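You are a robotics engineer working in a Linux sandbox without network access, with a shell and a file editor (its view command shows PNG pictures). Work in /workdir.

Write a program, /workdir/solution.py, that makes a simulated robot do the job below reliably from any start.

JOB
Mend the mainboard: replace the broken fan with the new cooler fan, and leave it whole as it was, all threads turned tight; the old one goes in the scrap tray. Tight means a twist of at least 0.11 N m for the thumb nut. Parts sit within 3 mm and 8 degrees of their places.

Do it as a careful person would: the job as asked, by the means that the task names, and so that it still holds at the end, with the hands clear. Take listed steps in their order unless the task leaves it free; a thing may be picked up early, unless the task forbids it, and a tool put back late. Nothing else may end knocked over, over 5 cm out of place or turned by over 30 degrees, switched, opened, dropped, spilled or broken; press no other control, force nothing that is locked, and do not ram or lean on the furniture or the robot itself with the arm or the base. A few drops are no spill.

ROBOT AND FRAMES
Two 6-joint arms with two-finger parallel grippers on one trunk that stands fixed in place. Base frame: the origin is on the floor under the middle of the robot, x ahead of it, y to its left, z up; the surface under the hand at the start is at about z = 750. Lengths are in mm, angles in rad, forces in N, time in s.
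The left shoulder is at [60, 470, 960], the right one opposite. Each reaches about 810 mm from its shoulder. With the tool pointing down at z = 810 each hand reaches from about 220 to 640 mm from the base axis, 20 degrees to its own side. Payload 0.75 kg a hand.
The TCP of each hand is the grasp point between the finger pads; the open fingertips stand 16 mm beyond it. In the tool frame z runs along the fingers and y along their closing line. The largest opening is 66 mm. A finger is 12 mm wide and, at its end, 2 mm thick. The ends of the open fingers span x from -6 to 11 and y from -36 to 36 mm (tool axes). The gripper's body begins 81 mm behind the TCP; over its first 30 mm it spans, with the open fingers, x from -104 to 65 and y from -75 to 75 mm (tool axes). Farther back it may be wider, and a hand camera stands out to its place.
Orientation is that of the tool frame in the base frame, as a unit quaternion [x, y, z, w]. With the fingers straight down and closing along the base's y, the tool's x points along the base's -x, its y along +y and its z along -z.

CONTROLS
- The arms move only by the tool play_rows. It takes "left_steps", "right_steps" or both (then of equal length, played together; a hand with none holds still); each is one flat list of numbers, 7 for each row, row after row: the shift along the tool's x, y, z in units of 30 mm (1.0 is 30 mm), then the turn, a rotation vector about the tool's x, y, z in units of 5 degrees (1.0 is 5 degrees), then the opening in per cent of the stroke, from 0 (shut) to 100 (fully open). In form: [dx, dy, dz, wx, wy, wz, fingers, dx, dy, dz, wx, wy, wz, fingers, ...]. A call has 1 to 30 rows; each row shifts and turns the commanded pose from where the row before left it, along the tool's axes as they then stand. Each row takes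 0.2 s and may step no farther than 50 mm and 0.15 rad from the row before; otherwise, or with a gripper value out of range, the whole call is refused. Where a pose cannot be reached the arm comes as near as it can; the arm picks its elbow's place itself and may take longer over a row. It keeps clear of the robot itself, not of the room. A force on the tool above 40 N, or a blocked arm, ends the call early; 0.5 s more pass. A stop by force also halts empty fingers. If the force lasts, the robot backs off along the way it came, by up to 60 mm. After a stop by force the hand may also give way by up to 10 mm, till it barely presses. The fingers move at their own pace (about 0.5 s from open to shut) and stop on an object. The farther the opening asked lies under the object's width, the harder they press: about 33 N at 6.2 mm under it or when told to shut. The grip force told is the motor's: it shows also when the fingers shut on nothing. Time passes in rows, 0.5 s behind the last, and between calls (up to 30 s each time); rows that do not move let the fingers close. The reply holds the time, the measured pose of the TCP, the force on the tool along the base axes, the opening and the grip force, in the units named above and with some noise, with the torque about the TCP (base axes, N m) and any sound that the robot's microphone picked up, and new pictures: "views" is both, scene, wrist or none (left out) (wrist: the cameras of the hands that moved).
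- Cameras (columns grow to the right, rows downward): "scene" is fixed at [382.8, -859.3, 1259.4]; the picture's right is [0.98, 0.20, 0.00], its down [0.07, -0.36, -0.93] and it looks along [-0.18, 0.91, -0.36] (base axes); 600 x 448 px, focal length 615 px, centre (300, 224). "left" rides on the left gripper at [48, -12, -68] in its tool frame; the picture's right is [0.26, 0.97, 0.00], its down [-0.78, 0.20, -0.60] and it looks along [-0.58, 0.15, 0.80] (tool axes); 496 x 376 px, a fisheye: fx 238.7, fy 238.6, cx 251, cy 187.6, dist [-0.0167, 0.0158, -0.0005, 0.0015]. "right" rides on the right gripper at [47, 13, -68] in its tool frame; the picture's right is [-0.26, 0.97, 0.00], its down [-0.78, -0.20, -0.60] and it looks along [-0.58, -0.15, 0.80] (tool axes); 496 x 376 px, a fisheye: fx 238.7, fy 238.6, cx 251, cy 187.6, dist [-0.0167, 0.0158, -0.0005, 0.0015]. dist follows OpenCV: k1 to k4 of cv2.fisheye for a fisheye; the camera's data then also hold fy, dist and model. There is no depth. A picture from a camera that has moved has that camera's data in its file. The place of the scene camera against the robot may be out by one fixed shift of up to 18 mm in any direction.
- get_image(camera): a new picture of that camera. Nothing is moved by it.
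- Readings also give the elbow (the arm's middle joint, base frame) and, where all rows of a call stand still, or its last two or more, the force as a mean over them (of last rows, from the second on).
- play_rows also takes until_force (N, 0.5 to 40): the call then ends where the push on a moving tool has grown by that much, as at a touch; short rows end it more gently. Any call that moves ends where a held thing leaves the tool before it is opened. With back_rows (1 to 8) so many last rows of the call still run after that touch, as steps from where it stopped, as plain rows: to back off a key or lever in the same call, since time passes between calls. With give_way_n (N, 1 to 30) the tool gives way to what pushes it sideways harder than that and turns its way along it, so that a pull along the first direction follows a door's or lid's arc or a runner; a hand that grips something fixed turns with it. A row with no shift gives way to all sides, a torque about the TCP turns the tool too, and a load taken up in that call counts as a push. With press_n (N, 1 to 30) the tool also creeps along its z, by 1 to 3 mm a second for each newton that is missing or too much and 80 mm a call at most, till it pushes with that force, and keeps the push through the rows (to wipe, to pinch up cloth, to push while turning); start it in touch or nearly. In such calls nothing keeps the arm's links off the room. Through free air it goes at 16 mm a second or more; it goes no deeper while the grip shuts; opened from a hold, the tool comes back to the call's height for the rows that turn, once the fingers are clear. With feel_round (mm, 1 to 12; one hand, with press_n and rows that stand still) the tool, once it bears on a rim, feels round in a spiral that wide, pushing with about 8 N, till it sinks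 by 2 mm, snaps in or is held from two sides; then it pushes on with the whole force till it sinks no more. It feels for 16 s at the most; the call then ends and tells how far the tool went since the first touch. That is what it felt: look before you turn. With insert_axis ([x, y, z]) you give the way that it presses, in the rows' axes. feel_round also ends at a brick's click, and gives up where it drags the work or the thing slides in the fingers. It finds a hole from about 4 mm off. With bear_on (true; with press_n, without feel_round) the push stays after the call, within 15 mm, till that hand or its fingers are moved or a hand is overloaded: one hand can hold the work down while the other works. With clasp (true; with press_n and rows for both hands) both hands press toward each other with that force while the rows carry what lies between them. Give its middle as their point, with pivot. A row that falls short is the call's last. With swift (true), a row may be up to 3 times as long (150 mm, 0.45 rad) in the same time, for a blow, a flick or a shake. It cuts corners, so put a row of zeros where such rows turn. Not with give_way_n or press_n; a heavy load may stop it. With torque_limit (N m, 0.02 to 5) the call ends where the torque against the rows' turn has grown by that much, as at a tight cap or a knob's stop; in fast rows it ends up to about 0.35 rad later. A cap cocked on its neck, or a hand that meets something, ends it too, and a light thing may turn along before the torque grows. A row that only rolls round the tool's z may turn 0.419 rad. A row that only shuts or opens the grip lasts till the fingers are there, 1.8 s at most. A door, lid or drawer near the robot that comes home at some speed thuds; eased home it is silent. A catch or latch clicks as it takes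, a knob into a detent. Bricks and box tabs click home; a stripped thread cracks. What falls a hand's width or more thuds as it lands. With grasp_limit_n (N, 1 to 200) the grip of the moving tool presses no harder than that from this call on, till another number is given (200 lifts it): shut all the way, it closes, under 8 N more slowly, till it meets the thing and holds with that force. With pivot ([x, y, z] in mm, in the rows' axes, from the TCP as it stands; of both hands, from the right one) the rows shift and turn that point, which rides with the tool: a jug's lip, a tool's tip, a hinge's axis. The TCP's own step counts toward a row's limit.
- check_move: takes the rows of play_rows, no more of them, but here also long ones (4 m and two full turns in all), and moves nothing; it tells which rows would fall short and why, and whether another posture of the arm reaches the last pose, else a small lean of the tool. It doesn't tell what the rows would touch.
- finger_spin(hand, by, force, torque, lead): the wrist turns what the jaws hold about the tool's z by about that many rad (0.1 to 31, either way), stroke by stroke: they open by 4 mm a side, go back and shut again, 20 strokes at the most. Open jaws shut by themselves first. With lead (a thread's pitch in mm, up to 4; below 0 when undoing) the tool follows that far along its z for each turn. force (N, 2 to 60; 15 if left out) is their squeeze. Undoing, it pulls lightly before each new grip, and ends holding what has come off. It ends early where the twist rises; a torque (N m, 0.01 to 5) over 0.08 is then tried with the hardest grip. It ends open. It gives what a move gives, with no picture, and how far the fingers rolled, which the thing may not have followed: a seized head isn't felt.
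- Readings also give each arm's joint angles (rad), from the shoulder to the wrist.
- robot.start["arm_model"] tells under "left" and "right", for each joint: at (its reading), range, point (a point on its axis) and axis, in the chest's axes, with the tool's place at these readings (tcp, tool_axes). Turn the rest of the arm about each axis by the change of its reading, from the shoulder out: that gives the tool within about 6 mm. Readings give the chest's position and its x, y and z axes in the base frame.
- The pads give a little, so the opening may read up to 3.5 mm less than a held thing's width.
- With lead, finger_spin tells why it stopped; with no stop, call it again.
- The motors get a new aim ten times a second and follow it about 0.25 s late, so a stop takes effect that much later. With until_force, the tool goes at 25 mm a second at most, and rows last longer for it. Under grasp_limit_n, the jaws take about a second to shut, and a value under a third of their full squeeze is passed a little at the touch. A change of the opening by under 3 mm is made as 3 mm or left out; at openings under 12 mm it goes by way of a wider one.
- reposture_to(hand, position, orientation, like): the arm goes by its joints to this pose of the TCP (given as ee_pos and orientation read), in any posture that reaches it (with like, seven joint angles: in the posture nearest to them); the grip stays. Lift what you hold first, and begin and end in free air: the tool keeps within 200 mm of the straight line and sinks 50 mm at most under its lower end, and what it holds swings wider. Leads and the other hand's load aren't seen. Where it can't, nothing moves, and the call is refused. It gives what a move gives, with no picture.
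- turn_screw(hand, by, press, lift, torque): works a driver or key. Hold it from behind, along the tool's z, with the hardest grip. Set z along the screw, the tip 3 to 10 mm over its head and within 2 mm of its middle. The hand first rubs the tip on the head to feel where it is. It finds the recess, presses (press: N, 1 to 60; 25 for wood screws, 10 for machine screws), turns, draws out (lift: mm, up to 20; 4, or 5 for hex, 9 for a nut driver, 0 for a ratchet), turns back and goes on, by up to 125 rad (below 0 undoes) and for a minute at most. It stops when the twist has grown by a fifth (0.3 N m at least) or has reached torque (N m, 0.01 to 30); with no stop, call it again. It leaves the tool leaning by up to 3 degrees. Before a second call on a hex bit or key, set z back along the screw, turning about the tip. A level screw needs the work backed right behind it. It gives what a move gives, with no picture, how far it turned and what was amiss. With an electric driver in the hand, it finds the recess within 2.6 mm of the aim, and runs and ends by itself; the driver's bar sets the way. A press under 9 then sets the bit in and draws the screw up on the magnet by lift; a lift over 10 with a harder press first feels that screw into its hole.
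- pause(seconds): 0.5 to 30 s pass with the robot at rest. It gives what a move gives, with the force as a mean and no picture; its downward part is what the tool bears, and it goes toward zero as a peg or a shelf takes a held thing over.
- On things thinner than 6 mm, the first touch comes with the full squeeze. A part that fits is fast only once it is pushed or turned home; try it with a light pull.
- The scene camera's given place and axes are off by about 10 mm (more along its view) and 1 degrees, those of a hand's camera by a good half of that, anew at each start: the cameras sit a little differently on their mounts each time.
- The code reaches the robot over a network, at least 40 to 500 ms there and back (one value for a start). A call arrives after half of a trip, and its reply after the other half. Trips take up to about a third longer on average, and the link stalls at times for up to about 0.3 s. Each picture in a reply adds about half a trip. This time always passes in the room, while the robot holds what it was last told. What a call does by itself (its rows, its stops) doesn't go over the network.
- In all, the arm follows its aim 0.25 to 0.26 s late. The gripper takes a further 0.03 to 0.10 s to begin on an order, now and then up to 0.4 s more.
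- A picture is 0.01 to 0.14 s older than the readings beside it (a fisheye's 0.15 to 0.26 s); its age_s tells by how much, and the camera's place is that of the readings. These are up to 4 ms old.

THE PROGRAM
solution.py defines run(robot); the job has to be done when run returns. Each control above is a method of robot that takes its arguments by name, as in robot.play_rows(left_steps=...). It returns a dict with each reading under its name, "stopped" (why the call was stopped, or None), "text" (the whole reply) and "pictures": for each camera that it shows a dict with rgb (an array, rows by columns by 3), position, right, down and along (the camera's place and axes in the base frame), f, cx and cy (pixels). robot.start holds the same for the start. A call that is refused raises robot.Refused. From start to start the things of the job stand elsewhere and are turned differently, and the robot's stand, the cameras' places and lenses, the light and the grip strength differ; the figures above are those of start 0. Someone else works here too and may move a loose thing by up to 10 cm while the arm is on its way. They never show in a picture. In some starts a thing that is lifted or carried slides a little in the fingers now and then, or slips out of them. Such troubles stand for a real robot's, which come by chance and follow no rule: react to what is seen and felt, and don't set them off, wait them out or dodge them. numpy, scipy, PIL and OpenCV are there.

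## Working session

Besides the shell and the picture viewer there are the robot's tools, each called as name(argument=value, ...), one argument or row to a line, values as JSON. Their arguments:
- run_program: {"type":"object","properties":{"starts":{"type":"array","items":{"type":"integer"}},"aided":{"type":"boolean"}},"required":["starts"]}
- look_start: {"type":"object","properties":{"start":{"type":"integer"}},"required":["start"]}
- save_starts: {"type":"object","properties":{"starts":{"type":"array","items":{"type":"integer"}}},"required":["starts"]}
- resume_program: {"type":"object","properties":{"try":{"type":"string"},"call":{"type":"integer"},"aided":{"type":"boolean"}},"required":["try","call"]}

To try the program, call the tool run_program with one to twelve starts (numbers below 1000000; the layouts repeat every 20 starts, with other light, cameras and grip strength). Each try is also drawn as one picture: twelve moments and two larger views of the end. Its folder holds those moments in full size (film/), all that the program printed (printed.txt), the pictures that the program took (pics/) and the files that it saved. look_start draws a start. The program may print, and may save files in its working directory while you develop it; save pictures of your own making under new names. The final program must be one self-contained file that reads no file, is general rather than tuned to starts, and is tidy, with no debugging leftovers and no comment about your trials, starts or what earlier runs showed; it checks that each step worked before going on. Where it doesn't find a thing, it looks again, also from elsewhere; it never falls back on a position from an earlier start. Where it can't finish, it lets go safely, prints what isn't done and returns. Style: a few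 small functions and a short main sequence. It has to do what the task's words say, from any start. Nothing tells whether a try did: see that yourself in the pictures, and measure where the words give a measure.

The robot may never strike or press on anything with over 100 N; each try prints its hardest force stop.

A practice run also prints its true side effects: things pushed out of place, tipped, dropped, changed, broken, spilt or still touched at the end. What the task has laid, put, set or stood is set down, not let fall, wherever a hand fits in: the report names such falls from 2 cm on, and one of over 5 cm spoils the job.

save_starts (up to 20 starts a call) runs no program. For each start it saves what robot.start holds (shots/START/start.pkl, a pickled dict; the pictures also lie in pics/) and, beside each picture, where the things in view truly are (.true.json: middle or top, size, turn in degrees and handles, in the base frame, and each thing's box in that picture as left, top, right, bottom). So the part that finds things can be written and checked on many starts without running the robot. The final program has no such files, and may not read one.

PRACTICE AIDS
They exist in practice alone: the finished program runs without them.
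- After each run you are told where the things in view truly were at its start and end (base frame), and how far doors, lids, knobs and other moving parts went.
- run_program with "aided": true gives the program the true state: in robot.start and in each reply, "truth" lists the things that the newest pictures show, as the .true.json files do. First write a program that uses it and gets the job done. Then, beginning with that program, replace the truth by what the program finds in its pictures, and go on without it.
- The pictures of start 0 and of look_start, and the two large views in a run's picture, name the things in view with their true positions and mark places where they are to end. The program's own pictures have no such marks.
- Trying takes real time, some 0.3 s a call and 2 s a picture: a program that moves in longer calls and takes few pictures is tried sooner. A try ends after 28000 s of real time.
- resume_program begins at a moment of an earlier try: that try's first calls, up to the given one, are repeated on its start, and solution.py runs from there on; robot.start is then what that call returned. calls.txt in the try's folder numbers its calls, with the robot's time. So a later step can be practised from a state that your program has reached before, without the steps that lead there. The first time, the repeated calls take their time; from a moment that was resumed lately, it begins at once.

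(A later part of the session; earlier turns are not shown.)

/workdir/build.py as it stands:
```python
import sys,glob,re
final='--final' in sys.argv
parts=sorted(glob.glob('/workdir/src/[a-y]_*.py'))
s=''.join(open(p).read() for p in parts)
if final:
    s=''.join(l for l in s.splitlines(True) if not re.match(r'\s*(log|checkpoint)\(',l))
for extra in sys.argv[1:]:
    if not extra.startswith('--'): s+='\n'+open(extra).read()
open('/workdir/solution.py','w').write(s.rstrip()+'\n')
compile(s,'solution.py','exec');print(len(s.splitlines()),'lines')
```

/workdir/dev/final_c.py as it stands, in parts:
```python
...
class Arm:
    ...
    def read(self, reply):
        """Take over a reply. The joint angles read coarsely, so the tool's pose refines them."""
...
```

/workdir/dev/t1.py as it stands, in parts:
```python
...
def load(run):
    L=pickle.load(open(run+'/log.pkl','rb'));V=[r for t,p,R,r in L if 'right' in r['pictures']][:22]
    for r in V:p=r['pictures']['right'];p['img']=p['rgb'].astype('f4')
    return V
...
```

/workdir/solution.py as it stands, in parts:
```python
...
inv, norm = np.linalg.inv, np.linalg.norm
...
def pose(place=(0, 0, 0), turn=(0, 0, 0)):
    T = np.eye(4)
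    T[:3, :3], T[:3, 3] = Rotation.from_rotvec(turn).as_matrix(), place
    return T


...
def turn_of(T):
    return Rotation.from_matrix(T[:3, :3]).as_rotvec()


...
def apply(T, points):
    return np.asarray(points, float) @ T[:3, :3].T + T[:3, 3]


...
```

```bash
cd /workdir; sed -n 800,1170p solution.py
```

```text
        raise Mishap(f"the {part.name} does not sit well in the fingers")
    arm.held = inv(view.tool) @ seen


def see_load_and_board(bench, arm):
    view = arm.look()
    see_load(arm, view)
    bench.see_board(arm, view)


def shut_on(arm, part, place, grip):
    """Set the fingers round a part that stands at this place, and shut them."""
    arm.settle(place @ grip, .8, 10)
    held = inv(arm.tool) @ place
    arm.jaws(0)
    if not arm.grips(part):
        raise Mishap(f"the fingers missed the {part.name}")
    arm.load, arm.held = part, pose((0, -held[1, 3], 0)) @ held


def shut_on_plate(arm, part, place, grip):
    """Grip a plate of the stack, anew till the fingertips are seen to end just above the plate under it."""
    for attempt in range(6):
        shut_on(arm, part, place, grip)
        with suppress(Mishap):
            see_load(arm, arm.look())
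            if -.6 < (arm.held - inv(grip))[2, 3] < 1 + attempt / 2:
                return
            place = raised(place, (arm.tool @ arm.held - place)[2, 3])
        arm.let_go(part.opening)
    raise Mishap(f"the fingers find no good hold on the {part.name}")


def take_from_bench(bench, arm, part, grip):
    bench.use(arm).opening = part.opening
    for height, leeway in ((80, 22), (35, 10)):
        before = part.place
        arm.travel(raised(before @ grip, height))
        if not bench.see_part(arm.look(), part, 120) or apart(before, part.place) > leeway:
            raise Mishap(f"the {part.name} is not where it was")
    shut_on(arm, part, part.place, grip)
    arm.move(raised(arm.tool, 35), 10)
    see_load(arm, arm.look())


def over_seat(bench, arm, part):
    arm.travel(raised(bench.board @ part.seat @ part.grip(), CLEAR - TABLE - TIP - 2 - part.seat[2, 3]))


def take_from_stack(bench, arm, part, refuge):
    """Draw a part off its studs; `refuge` is where it is to be set down."""
    bench.use(arm).opening = part.opening
    over_seat(bench, arm, part)
    see_on_studs(bench, arm, part, RISE * part.threaded)
    place = unscrew(bench, arm, part) if part.threaded else bench.board @ part.seat
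    (shut_on if part.round else shut_on_plate)(arm, part, place, part.grip())
    part.seated, part.place = False, refuge
    arm.move(arm.tool @ arm.held @ pose((0, 0, bench.board[2, 3] + STUD_TOP + 10 - place[2, 3])) @ inv(arm.held), 4)
    see_load_and_board(bench, arm)


def set_down(bench, arm, place):
    """Lower the held part till it stands at this place, let go and see that it is there."""
    part = arm.load
    arm.travel(raised(place @ inv(arm.held), 35))
    see_load(arm, arm.look())
    arm.settle(raised(place @ inv(arm.held), 9), 2, 10)
    arm.touch_down(arm.tool, 20)
    standing = levelled(arm.tool @ arm.held)
    if standing[2, 3] > place[2, 3] + 6:
        raise Mishap(f"something lies under the {part.name}")
    part.place, part.astray = standing, False
    arm.let_go(part.opening)
    arm.move(raised(arm.tool, 38), 10)
    if not bench.see_part(arm.look(), part, 10):
        raise Mishap(f"the {part.name} is not where it was set down")


def put_away(bench, arm):
    """Set the held part down on a bare place by touch alone. It has to be looked for anew."""
    part = arm.load
    arm.move(raised(arm.tool, CLEAR - arm.tool[2, 3]), 10)
    places = bench.free_places(arm, part, part.place[:2, 3])
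    place = next((place for place in places if bench.works(arm, part, place, inv(arm.held))), part.place)
    arm.travel(raised(place @ inv(arm.held), 30))
    arm.touch_down(arm.tool, 45)
    part.lose(arm.tool @ arm.held)
    arm.let_go(part.opening)
    arm.move(raised(arm.tool, CLEAR - arm.tool[2, 3]), 10)


def shift(bench, part, wish, suits):
    """Move a part to a bare place near `wish` that suits, with whichever hand can."""
    for arm in (bench.right, bench.left):
        if part.seated:
            grips = [part.grip()] * (arm is bench.right)
        else:
            grips = list(bench.grips(arm, part, part.place))
        for place in bench.free_places(arm, part, wish) if grips else ():
            grip = next((grip for grip in grips if bench.works(arm, part, place, grip)), None)
            if grip is not None and suits(place):
                if part.seated:
                    take_from_stack(bench, arm, part, place)
                else:
                    take_from_bench(bench, arm, part, grip)
                return set_down(bench, arm, place)
    part.found = False
    raise Mishap(f"there is no way to move the {part.name} to a free place")


# ---------------------------------------------------------------- studs and threads

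ROLL = 2.75  # half a stroke of the wrist, rad
RISE = 4.6  # how high a nut stands over its seat when it has left the thread
TWIST = .11  # N m that count as tight


def off_seat(bench, arm):
    """Where the held part's foot is, from the middle of its seat."""
    return (inv(bench.board @ arm.load.seat) @ arm.tool @ arm.held)[:3, 3]


def on_studs(bench, arm, height, aside=(0, 0)):
    """The tool's pose that puts the held part in line with its seat, this high over it."""
    return bench.board @ arm.load.seat @ pose((*aside, height)) @ inv(arm.held)


def line_up(bench, arm, height):
    """Hold the part in line with its studs, by a new look at both."""
    arm.settle(on_studs(bench, arm, height + 1.5), 1.5, 6)
    see_load_and_board(bench, arm)
    arm.settle(on_studs(bench, arm, height), .7, 6)


def slide_on(bench, arm, part):
    """Lower the held part over its studs onto its seat. Where it bears on a ledge, lift it and try a little aside."""
    height, aside = STUD_TOP - part.seat[2, 3], np.zeros(2)
    for attempt in range(8):
        line_up(bench, arm, height + 2)
        height, caught = off_seat(bench, arm)[2], 0
        while caught < 8:
            before, spot, step = height, aside + .3 * DICE.normal(size=2) * (caught > 0), 3 + caught / 2
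            if caught and arm.force[2] > 7:
                arm.move(on_studs(bench, arm, height + 1, spot), touching=True)
                step = 2.5
            arm.move(on_studs(bench, arm, max(height - step, -2), spot), touching=True)
            *error, height = off_seat(bench, arm)
            if height < 1.2 + attempt / 2:
                return
            aside = np.clip(aside - .6 * np.array(error), -1.5, 1.5)
            caught = caught + 1 if height > before - 1 else 0
    raise Mishap(f"the {part.name} does not go onto its studs")


def start_nut(bench, arm, nut):
    """Set the held nut down here and there on the tip of its stud till it sinks into the lead of the thread."""
    top = STUD_TOP - nut.seat[2, 3]
    for attempt in range(12):
        line_up(bench, arm, top + 2.5)
        aside = .2 * np.sqrt(attempt) * np.array([np.cos(2.4 * attempt), np.sin(2.4 * attempt)])
        arm.touch_down(on_studs(bench, arm, top + 1.5, aside), 9)
        *error, height = off_seat(bench, arm)
        if height < top - 1 and norm(error) < 1.8:
            return
    raise Mishap("the thumb nut does not go onto its stud")


def see_on_studs(bench, arm, part, most=0.0, least_fit=.4):
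    """Check that a part is on its studs, at most this high over its seat. Returns that height."""
    view = arm.look()
    bench.see_board(arm, view)
    seat = bench.board @ part.seat
    spread = [.4, .4, 3, .005, .005, 1e-4] if part.round else [.5, .5, 3, .05, .05, .02]
    seen = fit_part(view, part, [raised(seat, most / 2)], spread, tries=12, least=least_fit)
    if seen is not None:
        off = inv(seat) @ seen
        if norm(off[:2, 3]) < 2.5 and -4 < off[2, 3] < most + 3 and norm(turn_of(off)) < .1:
            return off[2, 3]
    part.lose(seat)
    raise Mishap(f"the {part.name} is not on its studs")


def round_nut(bench, arm, nut, roll):
    """Turn the wrist to `roll` and set its axis on a nut, the open fingers deep round it. Returns the nut's height."""
    arm.play([arm.eased(roll)], [nut.opening])
    height = see_on_studs(bench, arm, nut, RISE)
    goal = raised(bench.board @ nut.seat, np.clip(height, 0, RISE)) @ nut.grip() @ pose((PAD, 0, 3))
    arm.settle(goal @ pose(turn=(0, 0, yaw_of(inv(goal) @ arm.tool))), 1, 10)
    return height


def unscrew(bench, arm, nut):
    """Turn a nut off its thread, and leave the open fingers round it. Returns its place."""
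    spare = 3  # strokes to go on with once it is seen to be nearly off
    for _ in range(16):
        spare -= round_nut(bench, arm, nut, ROLL) > RISE - 1.3
        aim = arm.eased()
        arm.play([aim, aim, np.r_[aim[:5], -ROLL]], [nut.opening, 0, 0])
        arm.jaws(nut.opening)
        if not spare:
            round_nut(bench, arm, nut, 0.0)
            place = raised(bench.board @ nut.seat, RISE)
            return place @ pose(turn=(0, 0, -yaw_of(inv(place @ nut.grip()) @ arm.tool)))
    raise Mishap("a thumb nut does not come off")


def tighten(bench, arm, nut):
    """Turn a nut down its thread till it takes the full twist, or as much of it as the pads pass on.

    The twist is the best mean of three readings, less what the wrist shows while the nut runs free.
    A stroke ends early where the fingers slip off the nut, closing by more than from its corners to its flats."""
    twists, widths, hard_strokes = [], [], 0
    for _ in range(20):
        height = round_nut(bench, arm, nut, -ROLL)
        arm.jaws(0)
        slipping = tight = False
        while arm.aim[5] < ROLL - .05 and not slipping and not tight:
            step = 2 * ROLL if height > 2.5 else .12 if sum(twists[-2:]) > .16 else .4
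            arm.play([arm.eased(min(arm.aim[5] + step, ROLL))] * 3)
            twists.append(arm.reply[arm.side + "_ft_torque"][2])
            widths.append(arm.width)
            twist = np.convolve(twists, np.ones(3) / 3).max() - min(np.median(twists), .05)
            slipping = arm.width < max(widths) - .65
            tight = height < 2.5 and twist > TWIST + (.07 if hard_strokes < 5 else .03)
        arm.let_go(nut.opening)
        if tight:
            return
        hard_strokes += twist > TWIST
    raise Mishap("a thumb nut does not get tight")


# ---------------------------------------------------------------- the job

def parking(bench):
    return apply(bench.board, (-10, -160, 0))[:2]


def get_ready(bench, fan):
    """Find the board, calibrate both arms on it, and find the new fan."""
    if not headroom(bench.left.tool):  # draw the hand straight out of the shelf before it swings
        bench.left.move(pose((190 - bench.left.tool[0, 3], 0, 0)) @ bench.left.tool)
    if bench.board is None:
        view, seen = find_board(bench.use(bench.right))
        board = calibrate(bench.right, seen, [(bench.right.q, view, seen)])
        bench.board = align((bench.right, bench.left), (board, calibrate(bench.use(bench.left), board, [])))
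        fan.place = upright(*MIDDLE + (100, 40), bench.board[2, 3], yaw_of(bench.board))
    bench.find_part(fan)


def lay_aside(bench, part):
    """Take a part off the stack and lay it on the bench."""
    bench.find_part(part)
    if part.seated or part.astray:
        shift(bench, part, parking(bench), lambda place: True)


def scrap(bench, part):
    """Put a part in the scrap tray, handing it over on the bench if need be."""
    def grip_for_tray(place):
        goal = upright(*bench.tray[:2, 3], bench.board[2, 3] + TRAY_FLOOR, yaw_of(place))
        grips = bench.grips(arm, part, place)
        return next((grip for grip in grips if bench.works(arm, part, goal, grip)), None)

    arm = bench.left
    bench.find_tray()
    bench.find_part(part)
    if not part.seated and apart(part.place, bench.tray) < 45:
        return
    if part.seated or grip_for_tray(part.place) is None:
        shift(bench, part, MIDDLE, lambda place: grip_for_tray(place) is not None)
    take_from_bench(bench, arm, part, grip_for_tray(part.place))
    floor = bench.board[2, 3] + TRAY_FLOOR
    arm.travel(upright(*bench.tray[:2, 3], CLEAR - TIP, yaw_of(part.place)) @ inv(arm.held))
    view = arm.look()
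    bench.tray = search_tray(view, bench.tray[:2, 3], [apply(view.tool @ arm.held, part.body)])
    if bench.tray is None:
        raise Mishap("the scrap tray is not where it was")
    set_down(bench, arm, upright(*bench.tray[:2, 3], floor, yaw_of(part.place)))


def put_on(bench, part):
    """Put a part on its seat, handing it over on the bench if need be."""
    def handy(place):
        return bench.works(arm, part, place, part.grip())

    arm = bench.right
    bench.find_part(part)
    if not part.seated:
        if not handy(part.place):
            shift(bench, part, MIDDLE if part.place[1, 3] > -100 else parking(bench), handy)
        take_from_bench(bench, arm, part, part.grip())
        over_seat(bench, arm, part)
        see_load_and_board(bench, arm)
        (start_nut if part.threaded else slide_on)(bench, arm, part)
        part.seated, part.astray = True, False
        arm.let_go(part.opening)
    if part.threaded:
        tighten(bench, arm, part)
    arm.move(raised(arm.tool, CLEAR - arm.tool[2, 3]), 10)
    over_seat(bench, arm, part)
    see_on_studs(bench, arm, part)


def empty_hands(bench):
    """Take the hands up, and set down what they still hold."""
    for arm in (bench.left, bench.right):
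        part = arm.load
        if part and not arm.grips(part):
            arm.load = None
            part.lose(arm.tool @ arm.held)
        if not arm.load:
            arm.let_go(min(max(arm.width + 12, 30), STROKE))
        if arm.tool[2, 3] < CLEAR - 8:
            arm.move(raised(arm.tool, CLEAR - arm.tool[2, 3]), 6)
        if arm.load:
            with suppress(Mishap):
                set_down(bench, arm, part.place)
        if arm.load:
            put_away(bench, arm)


def recover(bench, part):
    """After a mishap: make sure of the board, and see whether a part gone astray is on its studs after all."""
    empty_hands(bench)
    if bench.board is not None:
        seen = find_board(bench.use(bench.right))[1]
        bench.board = upright(*seen[:2, 3], bench.board[2, 3], yaw_of(seen))
        if part.astray and not part.found and apart(part.place, bench.board) < 50:
            over_seat(bench, bench.right, part)
            with suppress(Mishap):
                see_on_studs(bench, bench.right, part, RISE * part.threaded, least_fit=.6)
                part.seated, part.astray = True, False


def clear_hands(bench, _):
    empty_hands(bench)
    for arm in (bench.left, bench.right):
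        bench.use(arm)


def persist(bench, step, part):
    """Do a step, beginning it again after each mishap. Returns whether it worked."""
    for attempt in range(10):
        try:
            if attempt:
                recover(bench, part)
            step(bench, part)
            return True
        except (Mishap, bench.right.robot.Refused, np.linalg.LinAlgError) as mishap:
            print(f"Mishap: {mishap}.")
    return False


def steps_of(bench):
    return [(get_ready, bench.new_fan),
            *((lay_aside, part) for part in bench.covers[::-1]),
            (scrap, bench.old_fan),
            *((put_on, part) for part in (bench.new_fan, *bench.covers))]


def run(robot):
    bench = Bench(robot)
    steps = steps_of(bench)
    while steps and persist(bench, *steps[0]):
        steps.pop(0)
    persist(bench, clear_hands, bench.new_fan)
    if steps:
        print("Not done:", ", ".join(f"{step.__name__} ({part.name})" for step, part in steps))
    else:
        print("The fan is replaced and both thumb nuts are tight.")
```

```bash
cd /workdir; cat dev/p1.py; ls runs/052_start85/pics | grep png | wc -l; head -5 runs/052_start85/calls.txt | cut -c1-200; grep -n -v "play_rows\|get_image" runs/052_start85/calls.txt | cut -c1-160 | head -60
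```

```text
import sys,glob,os,cv2,numpy as np
ims=[]
for a in sys.argv[2:]:
    run,n=a.split(':')
    fs=sorted(glob.glob(f'/workdir/runs/{run}/pics/*_*.png'),key=lambda f:int(os.path.basename(f).split('_')[0]))
    f=fs[int(n)] if n.startswith('-') else [f for f in fs if int(os.path.basename(f).split('_')[0])==int(n)][0]
    im=cv2.resize(cv2.imread(f)[20:280,90:410],None,fx=1.5,fy=1.5,interpolation=cv2.INTER_CUBIC)
    cv2.putText(im,run+' '+os.path.basename(f),(3,14),0,.5,(255,0,255),1);ims.append(im)
c=int(sys.argv[1]);ims+=[ims[0]*0]*(-len(ims)%c)
cv2.imwrite('/workdir/v/z.png',np.vstack([np.hstack(ims[i:i+c]) for i in range(0,len(ims),c)]))
161
1 6.5 s play_rows
2 10.3 s play_rows
3 11.2 s play_rows
4 16.3 s play_rows
5 17.3 s play_rows
```

```bash
cd /workdir; cat > dev/p2.py <<'E'
import sys,glob,os,json,numpy as np
run=sys.argv[1]
fs=sorted(glob.glob(f'/workdir/runs/{run}/pics/*_*.json'),key=lambda f:int(os.path.basename(f).split('_')[0]))
out=[]
for f in fs:
    if 'true' in f: continue
    d=json.load(open(f))
    out.append((os.path.basename(f)[:-5],np.round(d['position']).astype(int).tolist()))
hi=[i for i,(n,p) in enumerate(out) if p[2]>1040 and i>20]
for i in hi:
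    print(run,[o for o in out[i-3:i+3]])
E
python3 dev/p2.py 052_start85; python3 dev/p2.py 052_start87
```

```text
052_start85 [('058_left', [358, 93, 987]), ('060_left', [239, 331, 996]), ('065_right', [354, -178, 1008]), ('067_right', [292, -488, 1056]), ('070_right', [372, -344, 974]), ('072_right', [462, -346, 974])]
052_start85 [('125_right', [368, -365, 958]), ('129_right', [326, -481, 870]), ('142_right', [328, -482, 874]), ('145_right', [291, -488, 1057]), ('148_right', [338, -302, 973]), ('150_right', [425, -299, 972])]
052_start85 [('205_right', [333, -327, 956]), ('209_right', [286, -465, 869]), ('221_right', [286, -465, 874]), ('224_right', [293, -487, 1056]), ('227_right', [375, -346, 971]), ('236_right', [371, -346, 956])]
052_start85 [('236_right', [371, -346, 956]), ('240_right', [297, -510, 871]), ('254_right', [297, -511, 872]), ('257_right', [292, -490, 1056]), ('260_right', [336, -302, 973]), ('264_right', [311, -184, 1088])]
052_start85 [('254_right', [297, -511, 872]), ('257_right', [292, -490, 1056]), ('260_right', [336, -302, 973]), ('264_right', [311, -184, 1088]), ('266_right', [336, -301, 975]), ('268_right', [292, -488, 1057])]
052_start85 [('260_right', [336, -302, 973]), ('264_right', [311, -184, 1088]), ('266_right', [336, -301, 975]), ('268_right', [292, -488, 1057]), ('270_right', [336, -300, 973]), ('275_right', [337, -301, 959])]
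052_start85 [('275_right', [337, -301, 959]), ('279_right', [350, -519, 871]), ('293_right', [352, -516, 874]), ('296_right', [292, -487, 1057]), ('298_right', [355, -323, 973]), ('309_right', [354, -324, 923])]
052_start85 [('322_right', [355, -324, 957]), ('326_right', [319, -568, 875]), ('340_right', [321, -567, 879]), ('343_right', [292, -489, 1058]), ('345_right', [355, -323, 972]), ('361_right', [353, -323, 913])]
052_start85 [('367_right', [353, -324, 957]), ('371_right', [399, -481, 871]), ('386_right', [401, -480, 871]), ('389_right', [292, -488, 1056]), ('391_right', [356, -325, 973]), ('400_right', [354, -325, 899])]
052_start85 [('403_right', [352, -325, 958]), ('407_right', [399, -561, 872]), ('421_right', [401, -562, 871]), ('426_left', [267, 268, 1072]), ('429_right', [262, -68, 1054]), ('431_right', [354, -325, 974])]
052_start85 [('407_right', [399, -561, 872]), ('421_right', [401, -562, 871]), ('426_left', [267, 268, 1072]), ('429_right', [262, -68, 1054]), ('431_right', [354, -325, 974]), ('440_right', [355, -325, 884])]
052_start87 [('052_left', [256, -139, 1079]), ('054_left', [219, -104, 1038]), ('057_left', [357, 94, 987]), ('062_right', [277, -384, 1046]), ('064_right', [297, -189, 966]), ('067_right', [375, -150, 968])]
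052_start87 [('149_right', [306, -214, 954]), ('153_right', [287, -333, 866]), ('165_right', [286, -329, 871]), ('168_right', [273, -382, 1051]), ('171_right', [254, -153, 967]), ('173_right', [327, -112, 969])]
052_start87 [('262_right', [264, -184, 953]), ('266_right', [262, -366, 866]), ('278_right', [261, -369, 873]), ('281_right', [272, -384, 1051]), ('283_right', [300, -190, 968]), ('294_right', [298, -191, 953])]
052_start87 [('294_right', [298, -191, 953]), ('299_right', [242, -329, 868]), ('313_right', [247, -330, 872]), ('317_right', [276, -383, 1052]), ('319_right', [256, -156, 966]), ('330_right', [253, -154, 953])]
052_start87 [('330_right', [253, -154, 953]), ('335_right', [309, -365, 870]), ('349_right', [309, -362, 873]), ('352_right', [274, -384, 1051]), ('354_right', [278, -172, 966]), ('363_right', [276, -171, 919])]
052_start87 [('378_right', [276, -174, 951]), ('383_right', [296, -422, 866]), ('394_right', [297, -421, 874]), ('397_right', [274, -384, 1051]), ('399_right', [275, -171, 966]), ('414_right', [276, -171, 909])]
052_start87 [('416_right', [275, -170, 953]), ('420_right', [364, -340, 872]), ('431_right', [369, -334, 870]), ('435_right', [274, -382, 1054]), ('437_right', [276, -171, 966]), ('444_right', [276, -171, 895])]
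052_start87 [('446_right', [276, -171, 954]), ('450_right', [371, -433, 868]), ('465_right', [371, -438, 873]), ('469_left', [270, 268, 1074]), ('472_right', [271, -63, 1047]), ('474_right', [278, -170, 969])]
052_start87 [('450_right', [371, -433, 868]), ('465_right', [371, -438, 873]), ('469_left', [270, 268, 1074]), ('472_right', [271, -63, 1047]), ('474_right', [278, -170, 969]), ('481_right', [275, -172, 880])]
052_start87 [('502_right', [234, 6, 868]), ('509_left', [250, -19, 907]), ('511_left', [248, -18, 866]), ('517_right', [303, -184, 1088]), ('522_left', [238, -46, 910]), ('524_left', [237, -44, 865])]
052_start87 [('821_right', [298, -189, 965]), ('823_right', [288, -188, 948]), ('835_right', [296, -189, 970]), ('839_right', [305, -184, 1084]), ('841_right', [298, -189, 969]), ('843_right', [296, -260, 990])]
```

```bash
cd /workdir; ls runs/052_start87/pics | grep png | tr '\n' ' ' | grep -o "8[0-9][0-9]_[a-z]*" | tr '\n' ' '; python3 dev/p1.py 3 052_start85:260 052_start85:266 052_start85:270 052_start87:823 052_start87:835 052_start87:841
```

```text
807_right 810_right 812_right 818_right 821_right 823_right 835_right 839_right 841_right 843_right 845_right 848_right 850_right 852_right 860_right 862_right 866_right 883_right 886_right 888_right 893_right 897_right 
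```

View /workdir/v/z.png

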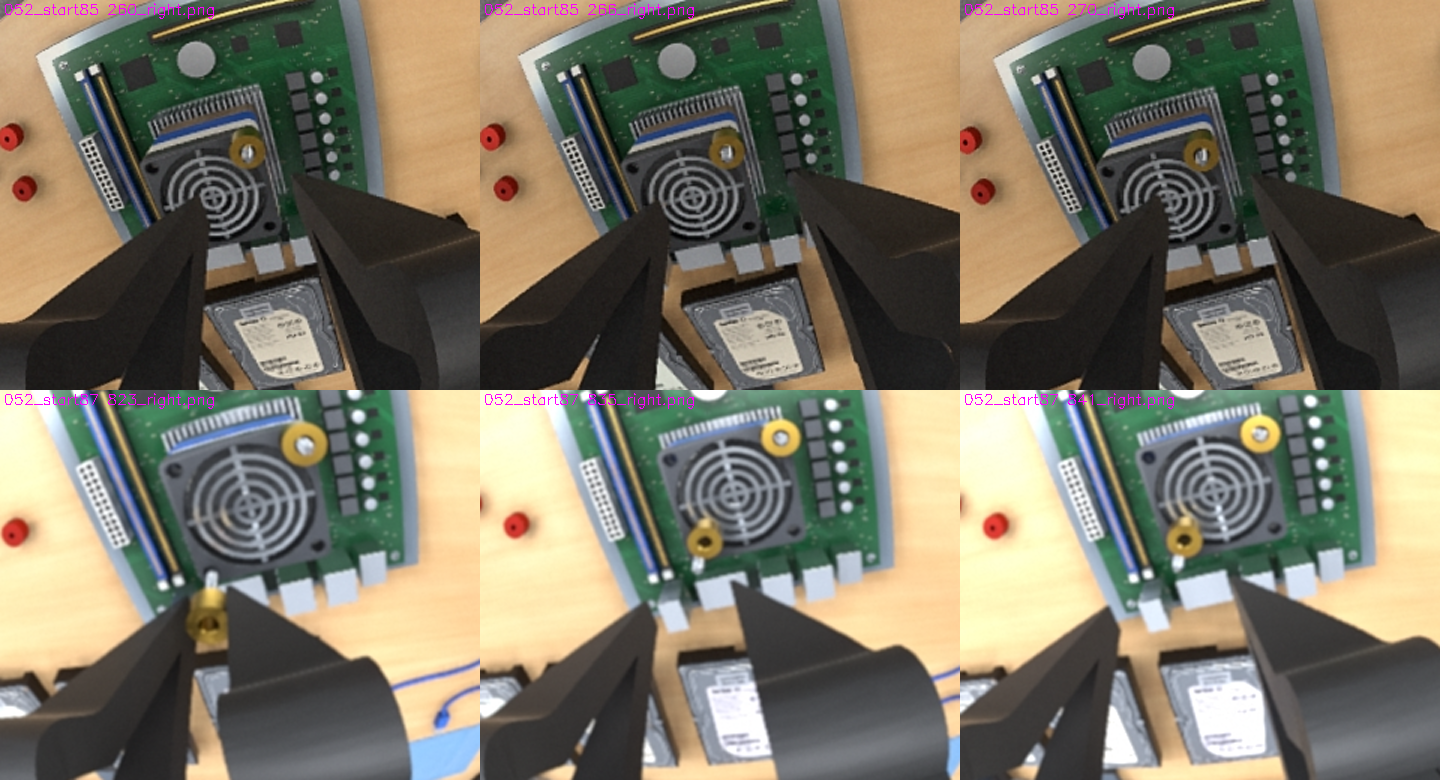

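```bash
cd /workdir; sed -n 805,900p runs/052_start87/calls.txt | cut -c1-120 | tr '\n' ';'; python3 - <<'E'
import cv2,numpy as np,json
ims=[]
for n in (810,812,818,821,823,852,860,862,866,883,886,888):
    im=cv2.imread(f'/workdir/runs/052_start87/pics/{n}_right.png')[110:230,170:290]
    im=cv2.resize(im,None,fx=3,fy=3,interpolation=cv2.INTER_CUBIC);cv2.putText(im,str(n),(3,14),0,.5,(255,0,255),1);ims.append(im)
    print(n,json.load(open(f'/workdir/runs/052_start87/pics/{n}_right.json'))['position'])
cv2.imwrite('v/z.png',np.vstack([np.hstack(ims[i:i+4]) for i in range(0,12,4)]))
E
```

```text
805 1262.4 s play_rows;806 1263.2 s play_rows;807 1264.4 s play_rows;808 1265.5 s play_rows;809 1266.5 s play_rows;810 1267.5 s play_rows;811 1268.5 s play_rows;812 1269.6 s play_rows;813 1270.6 s play_rows;814 1271.7 s play_rows;815 1272.7 s play_rows;816 1273.7 s play_rows;817 1274.8 s play_rows;818 1275.8 s play_rows;819 1276.8 s play_rows;820 1278.3 s play_rows;821 1280.1 s play_rows;822 1281.2 s play_rows;823 1282.0 s play_rows;824 1285.7 s play_rows;825 1287.1 s play_rows;826 1287.9 s play_rows;827 1289.3 s play_rows;828 1290.1 s play_rows;829 1291.8 s play_rows;830 1292.9 s play_rows;831 1294.1 s play_rows;832 1295.8 s play_rows;833 1296.6 s play_rows;834 1298.5 s play_rows;835 1302.6 s play_rows;836 1303.4 s play_rows;837 1305.2 s play_rows;838 1306.2 s play_rows;839 1307.2 s play_rows;840 1308.3 s play_rows;841 1309.3 s play_rows;842 1310.1 s play_rows;843 1311.3 s play_rows;844 1312.3 s play_rows;845 1313.4 s play_rows;846 1314.4 s play_rows;847 1315.4 s play_rows;848 1316.5 s play_rows;849 1317.5 s play_rows;850 1318.5 s play_rows;851 1319.6 s play_rows;852 1320.6 s play_rows;853 1322.0 s play_rows;854 1324.5 s play_rows;855 1325.3 s play_rows;856 1326.5 s play_rows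;857 1327.5 s play_rows;858 1328.7 s play_rows;859 1332.6 s play_rows;860 1334.0 s play_rows;861 1337.4 s play_rows;862 1338.3 s play_rows;863 1339.4 s play_rows;864 1340.7 s play_rows;865 1344.5 s play_rows;866 1346.0 s play_rows;867 1349.4 s play_rows;868 1350.2 s play_rows;869 1351.4 s play_rows;870 1352.6 s play_rows;871 1356.4 s play_rows;872 1357.9 s play_rows;873 1361.3 s play_rows;874 1362.1 s play_rows;875 1363.3 s play_rows;876 1364.5 s play_rows;877 1365.7 s play_rows;878 1367.0 s play_rows;879 1368.2 s play_rows;880 1369.5 s play_rows;881 1370.7 s play_rows;882 1371.9 s play_rows;883 1373.2 s play_rows;884 1374.4 s play_rows;885 1375.6 s play_rows;886 1376.9 s play_rows;887 1378.1 s play_rows;888 1379.3 s play_rows;889 1380.6 s play_rows;890 1381.8 s play_rows;891 1383.2 s play_rows;892 1386.7 s play_rows;893 1387.5 s play_rows;894 1388.6 s play_rows;895 1389.7 s play_rows;896 1390.7 s play_rows;897 1391.9 s play_rows;898 1393.2 s play_rows;899 1394.4 s play_rows;900 1395.7 s play_rows;810 [243.2, -324.2, 911.9]
812 [244.5, -325.3, 867.0]
818 [246.5, -326.9, 868.0]
821 [297.7, -188.7, 964.7]
823 [288.4, -188.4, 948.3]
852 [289.0, -187.6, 956.6]
860 [289.0, -186.7, 963.3]
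862 [296.8, -188.9, 972.3]
866 [295.2, -189.2, 947.5]
883 [297.9, -190.1, 969.2]
886 [262.1, -368.5, 912.6]
888 [262.3, -368.3, 867.4]
```

View /workdir/v/z.png

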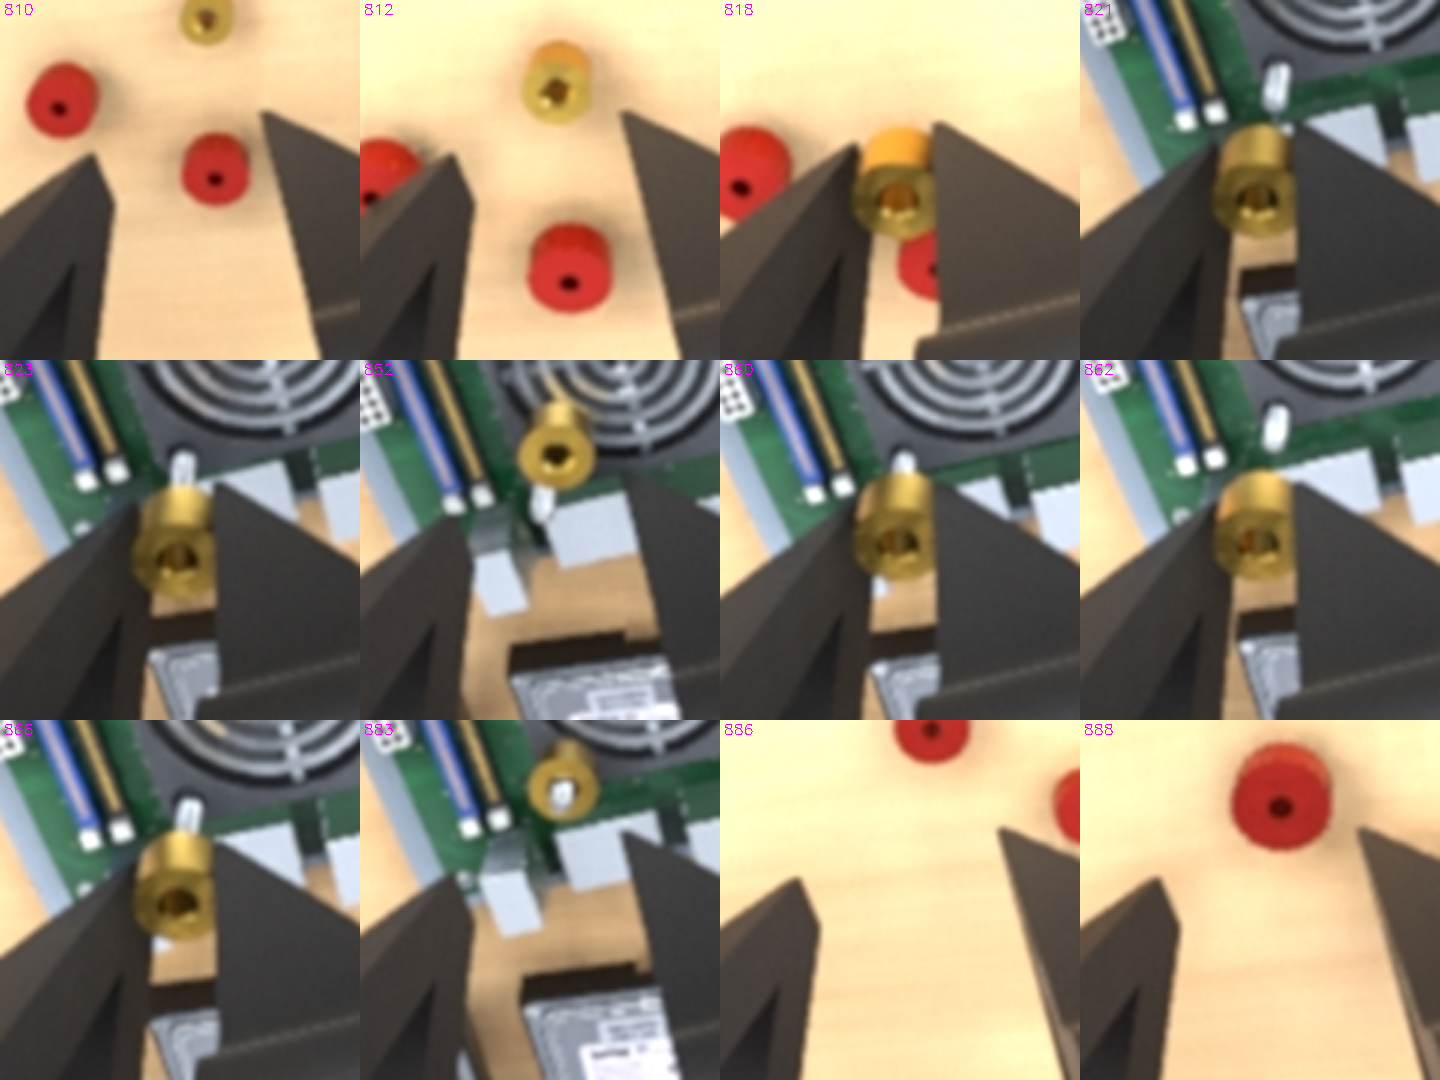

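```bash
cd /workdir; cat dev/g1.py | head -50; echo; cat dev/g2.py | head -50; cat dev/dbg.py | head -120; cat runs/052_start87/pics/821_right.json
```

```text
import sys,glob,re,numpy as np,collections
num=lambda s:list(map(float,re.findall(r'-?\d+\.?\d*',s)))
first=collections.defaultdict(list);slides=[]
for d in sorted(sum([glob.glob('/workdir/runs/'+a+'*') for a in sys.argv[1:]],[])):
    try: L=open(d+'/log.txt').read().splitlines()
    except: continue
    held=None;tag=''
    for l in L:
        m=re.match(r'\s*\d+ shut (.*?) (\d+\.\d) (\S+) \[(.*?)\]',l)
        if m: name=m.group(1);held=num(m.group(4))[2];z0=held;n=0;continue
        m=re.match(r'\s*\d+ look (\S+)',l)
        if m: tag=m.group(1);k=0;continue
        m=re.match(r'\s*\d+   fit (.*?) (\S+) (\d+) \[(.*?)\]',l)
        if m and held is not None and m.group(1)==name and k==0:
            k=1
            if tag.startswith('see_load_and_board<take_from_stack') or tag.startswith('take_from_bench') and n==0 or tag.startswith(('see_load','set_down')):
                dz=num(m.group(4))[2]
                if n==0: first[name,tag.split('<')[1] if 'stack' in tag else 'bench'].append((z0-16,z0-16-dz,d.split('/')[-1]))
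                if dz<-2: slides.append((name,tag,round(held-16,1),dz,d.split('/')[-1]))
                held-=dz;n+=1
        if re.match(r'\s*\d+ (down|MISHAP|=====)',l) or 'see_on_studs' in l: held=None
for k,v in sorted(first.items()):
    a=np.array([x[:2] for x in v]);ok=a[:,1]<3.2
    print(k,len(v),'believed',np.percentile(a[:,0],[0,5,50,95,100]).round(1),'seen',np.percentile(a[ok,1],[0,2,5,25,50,95,100]).round(1))
for s in sorted(slides):print(s)
print()
for name in ('grille','dust filter','air duct','broken fan'):
    v=first[name,'take_from_stack'];print(name,np.sort([x[1]-x[0] for x in v]).round(1))
R=collections.defaultdict(dict)
for name in ('grille','dust filter','air duct','broken fan'):
    for a,b,r in first[name,'take_from_stack']: R[r][name]=b-a
M=np.array([[v[k] for k in ('grille','dust filter','air duct','broken fan')] for v in R.values() if len(v)==4]);print(np.corrcoef(M.T).round(2))
print(R['041_start49'],R['038_start49'])

import sys,glob,re,numpy as np,collections
S=collections.defaultdict(list)
for d in sorted(sum([glob.glob('/workdir/runs/'+a+'*') for a in sys.argv[1:]],[])):
    try: L=open(d+'/log.txt').read().splitlines()
    except: continue
    for l in L:
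        m=re.match(r'\s*\d+ look (\S+) (\d+)',l)
        if m: tag=m.group(1);call=m.group(2);k=0;continue
        m=re.match(r'\s*\d+   fit (.*?) (0\.\d+|1\.0) (\d+) (.*)',l)
        if m and k==0 and tag.startswith(('see_load','see_on')):
            k=1;S[m.group(1),tag[:8]].append((float(m.group(2)) if 'None' not in l else 0,d.split('/')[-1]+':'+call))
for k,v in sorted(S.items()):
    a=np.array([x[0] for x in v]);print(k,len(a),np.percentile(a,[0,1,5,25,50]).round(2),[x for x in sorted(v) if x[0]<.58][:8])
import pickle, time, os, sys, re
np.set_printoptions(precision=2, suppress=True, linewidth=200)
_LOG = open('log.txt', 'w'); CALLS = [0]; NOW = [0.]; SHOTS = []
def show(T): return np.r_[T[:3, 3], np.degrees(turn_of(T))]
def log(*a):
    print('%4d' % NOW[0], *[round(float(x), 2) if isinstance(x, (float, np.floating)) else x for x in a], file=_LOG, flush=True)
def truth(reply, *names):
    return [(t['name'], t.get('centre', t.get('top')), t.get('yaw'), t.get('tilt')) for t in reply.get('truth', []) if not names or any(n in t['name'] for n in names)]
def words(r):
    return ' | '.join(l for l in r['text'].splitlines() if not l.startswith(('left_', 'right_', 'chest', 't:', 'truth', 'left joints', 'right joints')))[:600]
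def checkpoint(bench, step, part):
    log('=====', step.__name__, part.name, 'call', CALLS[0])
    keep = [(A, A.__dict__.pop('robot'), A.__dict__.pop('reply')) for A in (bench.left, bench.right)]
    plain = lambda o: {k: v for k, v in o.__dict__.items() if k != 'load'}
    parts = [bench.old_fan, bench.new_fan, *bench.covers]
    pickle.dump(dict(left=plain(bench.left), right=plain(bench.right), board=bench.board, tray=bench.tray, parts=[(p.seated, p.place, p.found) for p in parts], step=step.__name__, part=parts.index(part), t=NOW[0]), open('cp%04d.pkl' % CALLS[0], 'wb'))
    for A, r, reply in keep: A.robot, A.reply = r, reply
_read, _look, _run = Arm.read, Arm.look, run
def read(self, reply):
    if reply is not self.robot.start:
        CALLS[0] += 1; NOW[0] = reply['t']
        if re.sub(r"stops so far[^|]*", "", words(reply)).strip(): log('WORDS', words(reply))
    return _read(self, reply)
def look(self):
    v = _look(self)
    fr = sys._getframe(1)
    SHOTS.append(dict(tag=fr.f_code.co_name + '<' + fr.f_back.f_code.co_name, call=CALLS[0], side=self.side, pic={k: x for k, x in v.lens.items() if k != 'rgb'}, tool=v.tool, mount=self.mount, width=self.width, truth=self.reply.get('truth'), load=self.load and self.load.name, held=self.held))
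    log('look', SHOTS[-1]['tag'], CALLS[0])
    return v
Arm.read, Arm.look = read, look
def run(robot):
    try: _run(robot)
    finally: pickle.dump(SHOTS, open('shots.pkl', 'wb'))
def restore(robot):
    import glob, re
    first = robot.start
    best = None
    for path in open('/workdir/dev/resume.txt').read().split():
        d = pickle.load(open(path, 'rb'))
        if abs(d['t'] - first['t']) < 3 and norm((d['right']['aim'] - np.array(first['right_joint angles'])[JOINTS])) < .08: break
    else: raise Exception('no checkpoint')
    n = re.search(r'start(\d+)', path).group(1)
    class Shim:
        start = pickle.load(open(f'/workdir/shots/{n}/start.pkl', 'rb'))
    bench = Bench(Shim)
    CALLS[0] = int(re.search(r'cp(\d+)', path).group(1))
    for A in (bench.left, bench.right):
        A.__dict__.update(d[A.side]); A.robot = robot; _read(A, first)
    bench.board, bench.tray = d['board'], d['tray']
    parts = [bench.old_fan, bench.new_fan, *bench.covers]
    for p, s in zip(parts, d['parts']): p.seated, p.place, p.found = s
    return bench, d['step'], parts[d['part']]
def run(robot):
    try:
        if robot.start['t'] < 5: _run(robot)
        else:
            bench, name, part = restore(robot)
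            todo = steps_of(bench)
            i = [k for k, (s, p) in enumerate(todo) if s.__name__ == name and p is part][0]
            for step, part in todo[i:i + int(os.environ.get('NSTEPS', open('/workdir/dev/nsteps.txt').read()))]: persist(bench, step, part)
    finally: pickle.dump(SHOTS, open('shots.pkl', 'wb'))
{"position": [297.7, -188.7, 964.7], "right": [0.0191, 0.9998, -0.0071], "down": [0.7913, -0.0108, 0.6113], "along": [0.6111, -0.0173, -0.7914], "f": 238.7, "cx": 251.0, "cy": 187.6, "fy": 238.6, "dist": [-0.0167, 0.0158, -0.0005, 0.0015], "model": "fisheye", "age_s": 0.201}
```

```bash
cd /workdir; cat > dev/h1.py <<'E'
import sys,json,pickle,numpy as np
sys.path.insert(0,'/workdir')
import solution as S
from solution import *
from PIL import Image
np.set_printoptions(precision=2,suppress=True,linewidth=200)
def cam(d): return pose(d['position'],turn_of(np.c_[d['right'],d['down'],d['along']]))
nominal=pose((47,13,-68),turn_of(np.c_[[-.26,.97,0],[-.78,-.2,-.6],[-.58,-.15,.8]]))
if __name__=='__main__':
  for n in (818,821,823,835,860,862,866,883):
    d=json.load(open(f'runs/052_start87/pics/{n}_right.json'))
    T=cam(d)@inv(nominal)
    print(n,T[:3,3],T[:3,2],apply(T,(3.5,0,16)))
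E
python3 dev/h1.py; ls runs | cut -c1-3 | sort | uniq -c | tail -22 | tr '\n' ' '; ls runs/051_start68 | head -30; df -h /workdir | tail -1
```

```text
818 [ 296.67 -328.79  801.06] [ 0.02 -0.   -1.  ] [ 293.61 -329.67  784.99]
821 [ 347.52 -190.73  897.5 ] [ 0.02 -0.01 -1.  ] [ 344.38 -191.67  881.46]
823 [ 343.85 -188.88  885.63] [ 0.1   0.02 -0.99] [ 342.1  -189.44  869.36]
835 [ 347.14 -190.24  903.98] [ 0.03 -0.01 -1.  ] [ 344.23 -191.23  887.89]
860 [ 340.47 -187.48  897.33] [ 0.04  0.01 -1.  ] [ 337.72 -188.11  881.19]
862 [ 347.48 -190.43  905.73] [ 0.03 -0.   -1.  ] [ 344.54 -191.29  889.64]
866 [ 348.7  -190.26  883.16] [ 0.07  0.   -1.  ] [ 346.45 -191.08  866.96]
883 [ 348.37 -192.12  902.48] [ 0.03 -0.01 -1.  ] [ 345.38 -193.05  886.41]
      1 024       6 025       4 026       4 027      12 028       1 034       1 035       1 036       1 037      12 038      12 040       4 041       1 042       1 043       1 045       1 046      12 047       1 048       1 049       1 050      12 051      12 052 calls.txt
cp0000.pkl
cp0041.pkl
cp0127.pkl
cp0210.pkl
cp0239.pkl
cp0267.pkl
cp0299.pkl
cp0330.pkl
cp0361.pkl
cp0434.pkl
cp0523.pkl
cp0569.pkl
cp0579.pkl
cp0622.pkl
cp0664.pkl
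cp0703.pkl
cp0734.pkl
cp0900.pkl
cp1017.pkl
film
film.png
log.txt
pics
printed.txt
shots.pkl
solution.py
/dev/vda        252G  8.3G   73G  11% /
```

```bash
cd /workdir; sed -n 120,200p dev/dbg.py; ls dev; grep -n "spacer" runs/051_start68/log.txt | cut -c1-170 | head -50
```

```text
X11.pkl
X8.pkl
b1.pkl
b1.py
b2.pkl
b2.py
b3.pkl
b3.py
b4.pkl
b4.py
base0.py
common.py
ctx.sh
dbg.py
deep.py
drops.py
e1.py
e2.py
e3.py
e30.py
e31.py
e32.py
e33.py
e34.py
e35.py
e36.py
e4.py
e5.py
e6.py
e7.py
ed.py
exp_drop.py
exp_slip.py
f1.py
fin.py
final_a.py
final_b.py
final_c.py
g1.py
g2.py
geo.py
h1.py
j1.py
k1.py
k2.pkl
k2.py
lay.py
lib.py
m1.py
m2.py
mv.py
nsteps.txt
p1.py
p2.py
rep.py
resume.txt
s1.py
s2.py
slip.txt
t1.pkl
t1.py
t2.py
t3.py
t4.py
t5.py
t6.py
tw.py
tw2.py
tw3.py
u1.py
u10.py
u11.py
u12.py
u13.py
u14.py
u15.py
u16.py
u2.py
u3.py
u4.py
u5.py
u6.py
u7.py
u8.py
u9.py
v1.py
vis.py
w1.py
w2.py
w3.py
w4.py
w5.py
w6.py
w7.py
w8.py
zoom.py
223: 463 ===== lay_aside spacer call 210
225: 469 shift spacer right [ 316.62 -415.94  749.9     0.      0.    -14.72] [  3.5   0.   17.2   0.  180.    0. ]
228: 476   fit spacer 0.66 11 [-0.3   0.29  0.27 -0.03 -0.08 -0.  ]
229: 476 seat spacer [-0.3   0.29  0.27 -0.03 -0.08 -0.  ]
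231: 481 shut spacer 11.8 32.8 [ 3.52 -0.55 16.67] [3.3, 2.7, 0.8] call 219
233: 485   fit spacer 0.79 0 [-0.88 -0.23  0.06 -0.02 -0.78 -0.  ]
236: 493   fit spacer 0.76 0 [ 0.43 -0.06 -2.32 -0.01  1.37  0.  ]
248: 507 down spacer [ 3.91  1.41 -2.76  0.    0.   -0.14] [0.9, -0.7, 15.1]
251: 511   fit spacer 0.88 0 [ 0.23 -0.12  0.15  0.13 -0.04 -0.  ]
252: 511 seen spacer [ 320.95 -415.74  747.28    0.      0.    -14.86] False
253: 511 ===== lay_aside spacer call 239
255: 517 shift spacer right [ 316.01 -456.55  749.99    0.      0.    -14.75] [  3.5   0.   17.2   0.  180.    0. ]
258: 524   fit spacer 0.59 11 [ 0.23  0.13 -0.06  0.85 -0.   -0.01]
259: 524 seat spacer [ 0.23  0.13 -0.06  0.85 -0.   -0.01]
261: 529 shut spacer 11.8 33.1 [ 3.5   0.29 16.54] [1.6, 0.8, 0.3] call 247
263: 533   fit spacer 0.75 0 [ 0.19 -0.26 -0.57  0.07 -0.57  0.  ]
266: 542   fit spacer 0.73 0 [ 0.02 -0.07 -0.17  0.12  0.68 -0.  ]
278: 556 down spacer [ 1.88  0.15 -2.99  0.    0.    0.43] [0.0, -0.7, 18.1]
281: 560   fit spacer 0.88 0 [-0.18  0.06  0.16  0.04  0.05 -0.  ]
282: 560 seen spacer [ 317.7  -456.78  747.16    0.      0.    -14.32] False
654:1225 ===== put_on spacer call 664
657:1232   fit spacer 0.86 0 [ 0.39 -0.16 -0.13  0.15 -0.05  0.  ]
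658:1232 seen spacer [ 317.04 -457.04  747.02    0.      0.    -14.32] False
661:1235   fit spacer 0.87 0 [ 0.42  0.19  0.03  0.07 -0.23 -0.  ]
662:1235 seen spacer [ 317.49 -456.96  747.06    0.      0.    -14.32] False
664:1243 shut spacer 11.8 33.3 [ 2.83 -0.49 17.12] [2.0, -0.1, 0.9] call 675
666:1246   fit spacer 0.72 0 [-0.28 -0.35  0.38  0.21  0.74 -0.  ]
668:1254   fit spacer 0.73 0 [-0.08  0.13  0.51  0.02 -1.96  0.  ]
672:1261   fit spacer 0.72 0 [ 0.27 -0.08 -0.48 -0.02 -0.09 -0.  ]
684:1284   fit spacer 0.59 11 [ 0.09 -0.29  0.34 -0.27 -0.26  0.01]
685:1284 seat spacer [ 0.09 -0.29  0.34 -0.27 -0.26  0.01]
686:1284 ===== put_on spacer call 703
689:1291   fit spacer 0.87 0 [ 0.59  0.26 -0.04  0.11 -0.01  0.  ]
690:1291 seen spacer [ 320.58 -415.64  747.24    0.      0.    -14.86] False
693:1293   fit spacer 0.86 0 [-0.01 -0.1   0.02  0.02 -0.05 -0.  ]
694:1293 seen spacer [ 320.55 -415.74  747.26    0.      0.    -14.86] False
696:1300 shut spacer 11.8 32.7 [ 2.98 -0.57 17.1 ] [1.1, 0.7, -0.1] call 713
698:1303   fit spacer 0.72 0 [-0.38 -0.27  0.37  0.12  0.68 -0.  ]
700:1310   fit spacer 0.73 0 [-0.06  0.02  0.08 -0.06 -0.36 -0.  ]
704:1313   fit spacer 0.72 0 [ 0.12 -0.01 -0.08 -0.06 -0.32 -0.  ]
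716:1331   fit spacer 0.72 0 [-0.27 -0.13  0.23 -0.01 -0.04 -0.  ]
717:1331 seat spacer [-0.27 -0.13  0.23 -0.01 -0.04 -0.  ]
```

```bash
cd /workdir; cat > dev/h2.py <<'E'
import sys,glob,re,numpy as np,collections
S=collections.defaultdict(list)
for d in sorted(sum([glob.glob('/workdir/runs/'+a+'*') for a in sys.argv[1:]],[])):
    try: L=open(d+'/log.txt').read().splitlines()
    except: continue
    for l in L:
        m=re.match(r'\s*\d+ look (\S+) (\d+)',l)
        if m: tag=m.group(1);call=m.group(2);k=0;continue
        m=re.match(r'\s*\d+   fit (.*?) (0\.\d+|1\.0) (\d+) \[(.*)\]',l)
        if m and k==0 and tag.startswith(('see_load','set_down')):
            k=1;S[m.group(1)].append((np.array(m.group(4).split(),float),float(m.group(2)),int(m.group(3)),d.split('/')[-1]+':'+call,tag))
np.set_printoptions(precision=2,suppress=True,linewidth=200)
for k,v in S.items():
    a=np.array([x[0] for x in v]);print(k,len(v),'std',a.std(0),'p99',np.percentile(abs(a),99,axis=0))
    for x in v:
        if np.hypot(*x[0][:2])>1.8 and k in('spacer','thumb nut'): print('    ',*x)
E
python3 dev/h2.py 051 040 038 041; grep -n "fit\b\|def fit_part" -n build.py | head
```

```text
thumb nut 388 std [0.39 0.15 0.35 0.15 0.68 0.  ] p99 [1.68 0.54 1.13 0.36 2.03 0.01]
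     [-2.01  0.01  0.66  0.08  0.65 -0.  ] 0.81 0 038_start1045:195 see_load_and_board<take_from_stack
     [-1.85  0.09  0.77  0.    1.27 -0.  ] 0.75 0 051_start49:198 see_load_and_board<take_from_stack
     [-1.93 -0.09  0.39 -0.11  1.56  0.  ] 0.82 0 051_start70:117 see_load_and_board<take_from_stack
spacer 388 std [0.56 0.27 0.89 0.43 1.   0.01] p99 [2.2  0.77 4.08 1.31 3.87 0.06]
     [-2.18  0.55  5.25 -0.53 -2.    0.06] 0.73 2 038_start1035:594 see_load_and_board<line_up
     [ 1.62 -0.83 -3.95  0.03  1.06 -0.  ] 0.6 14 040_start1105:679 see_load_and_board<put_on
     [ 3.68 -1.94 -6.67  0.9   2.66 -0.04] 0.61 14 051_start62:264 see_load_and_board<take_from_stack
     [-3.1   1.62  5.81  1.   -2.57 -0.01] 0.59 14 051_start62:268 set_down<shift
     [ 2.34 -0.26  0.11 -0.7  -0.74 -0.  ] 0.61 14 051_start70:219 see_load_and_board<take_from_stack
     [ 2.82 -0.2  -0.32  0.3  -0.38  0.01] 0.71 11 051_start71:251 see_load_and_board<take_from_stack
     [ 1.98 -0.2  -0.07 -0.29 -0.13  0.  ] 0.71 13 051_start71:282 see_load_and_board<take_from_stack
grille 198 std [0.36 0.17 0.5  0.22 0.3  0.21] p99 [1.2  0.53 1.7  0.72 0.97 0.63]
dust filter 193 std [0.27 0.15 0.64 0.17 0.22 0.17] p99 [1.08 0.47 4.31 0.47 0.88 0.77]
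air duct 210 std [0.3  0.16 0.76 0.21 0.26 0.15] p99 [0.96 0.51 4.83 0.55 0.74 0.48]
broken fan 190 std [0.33 0.2  0.69 0.18 0.31 0.18] p99 [0.99 0.52 4.03 0.46 0.99 0.46]
cooler fan 132 std [0.19 0.3  0.9  0.23 0.19 0.17] p99 [0.71 1.43 5.53 0.77 0.51 0.7 ]
```

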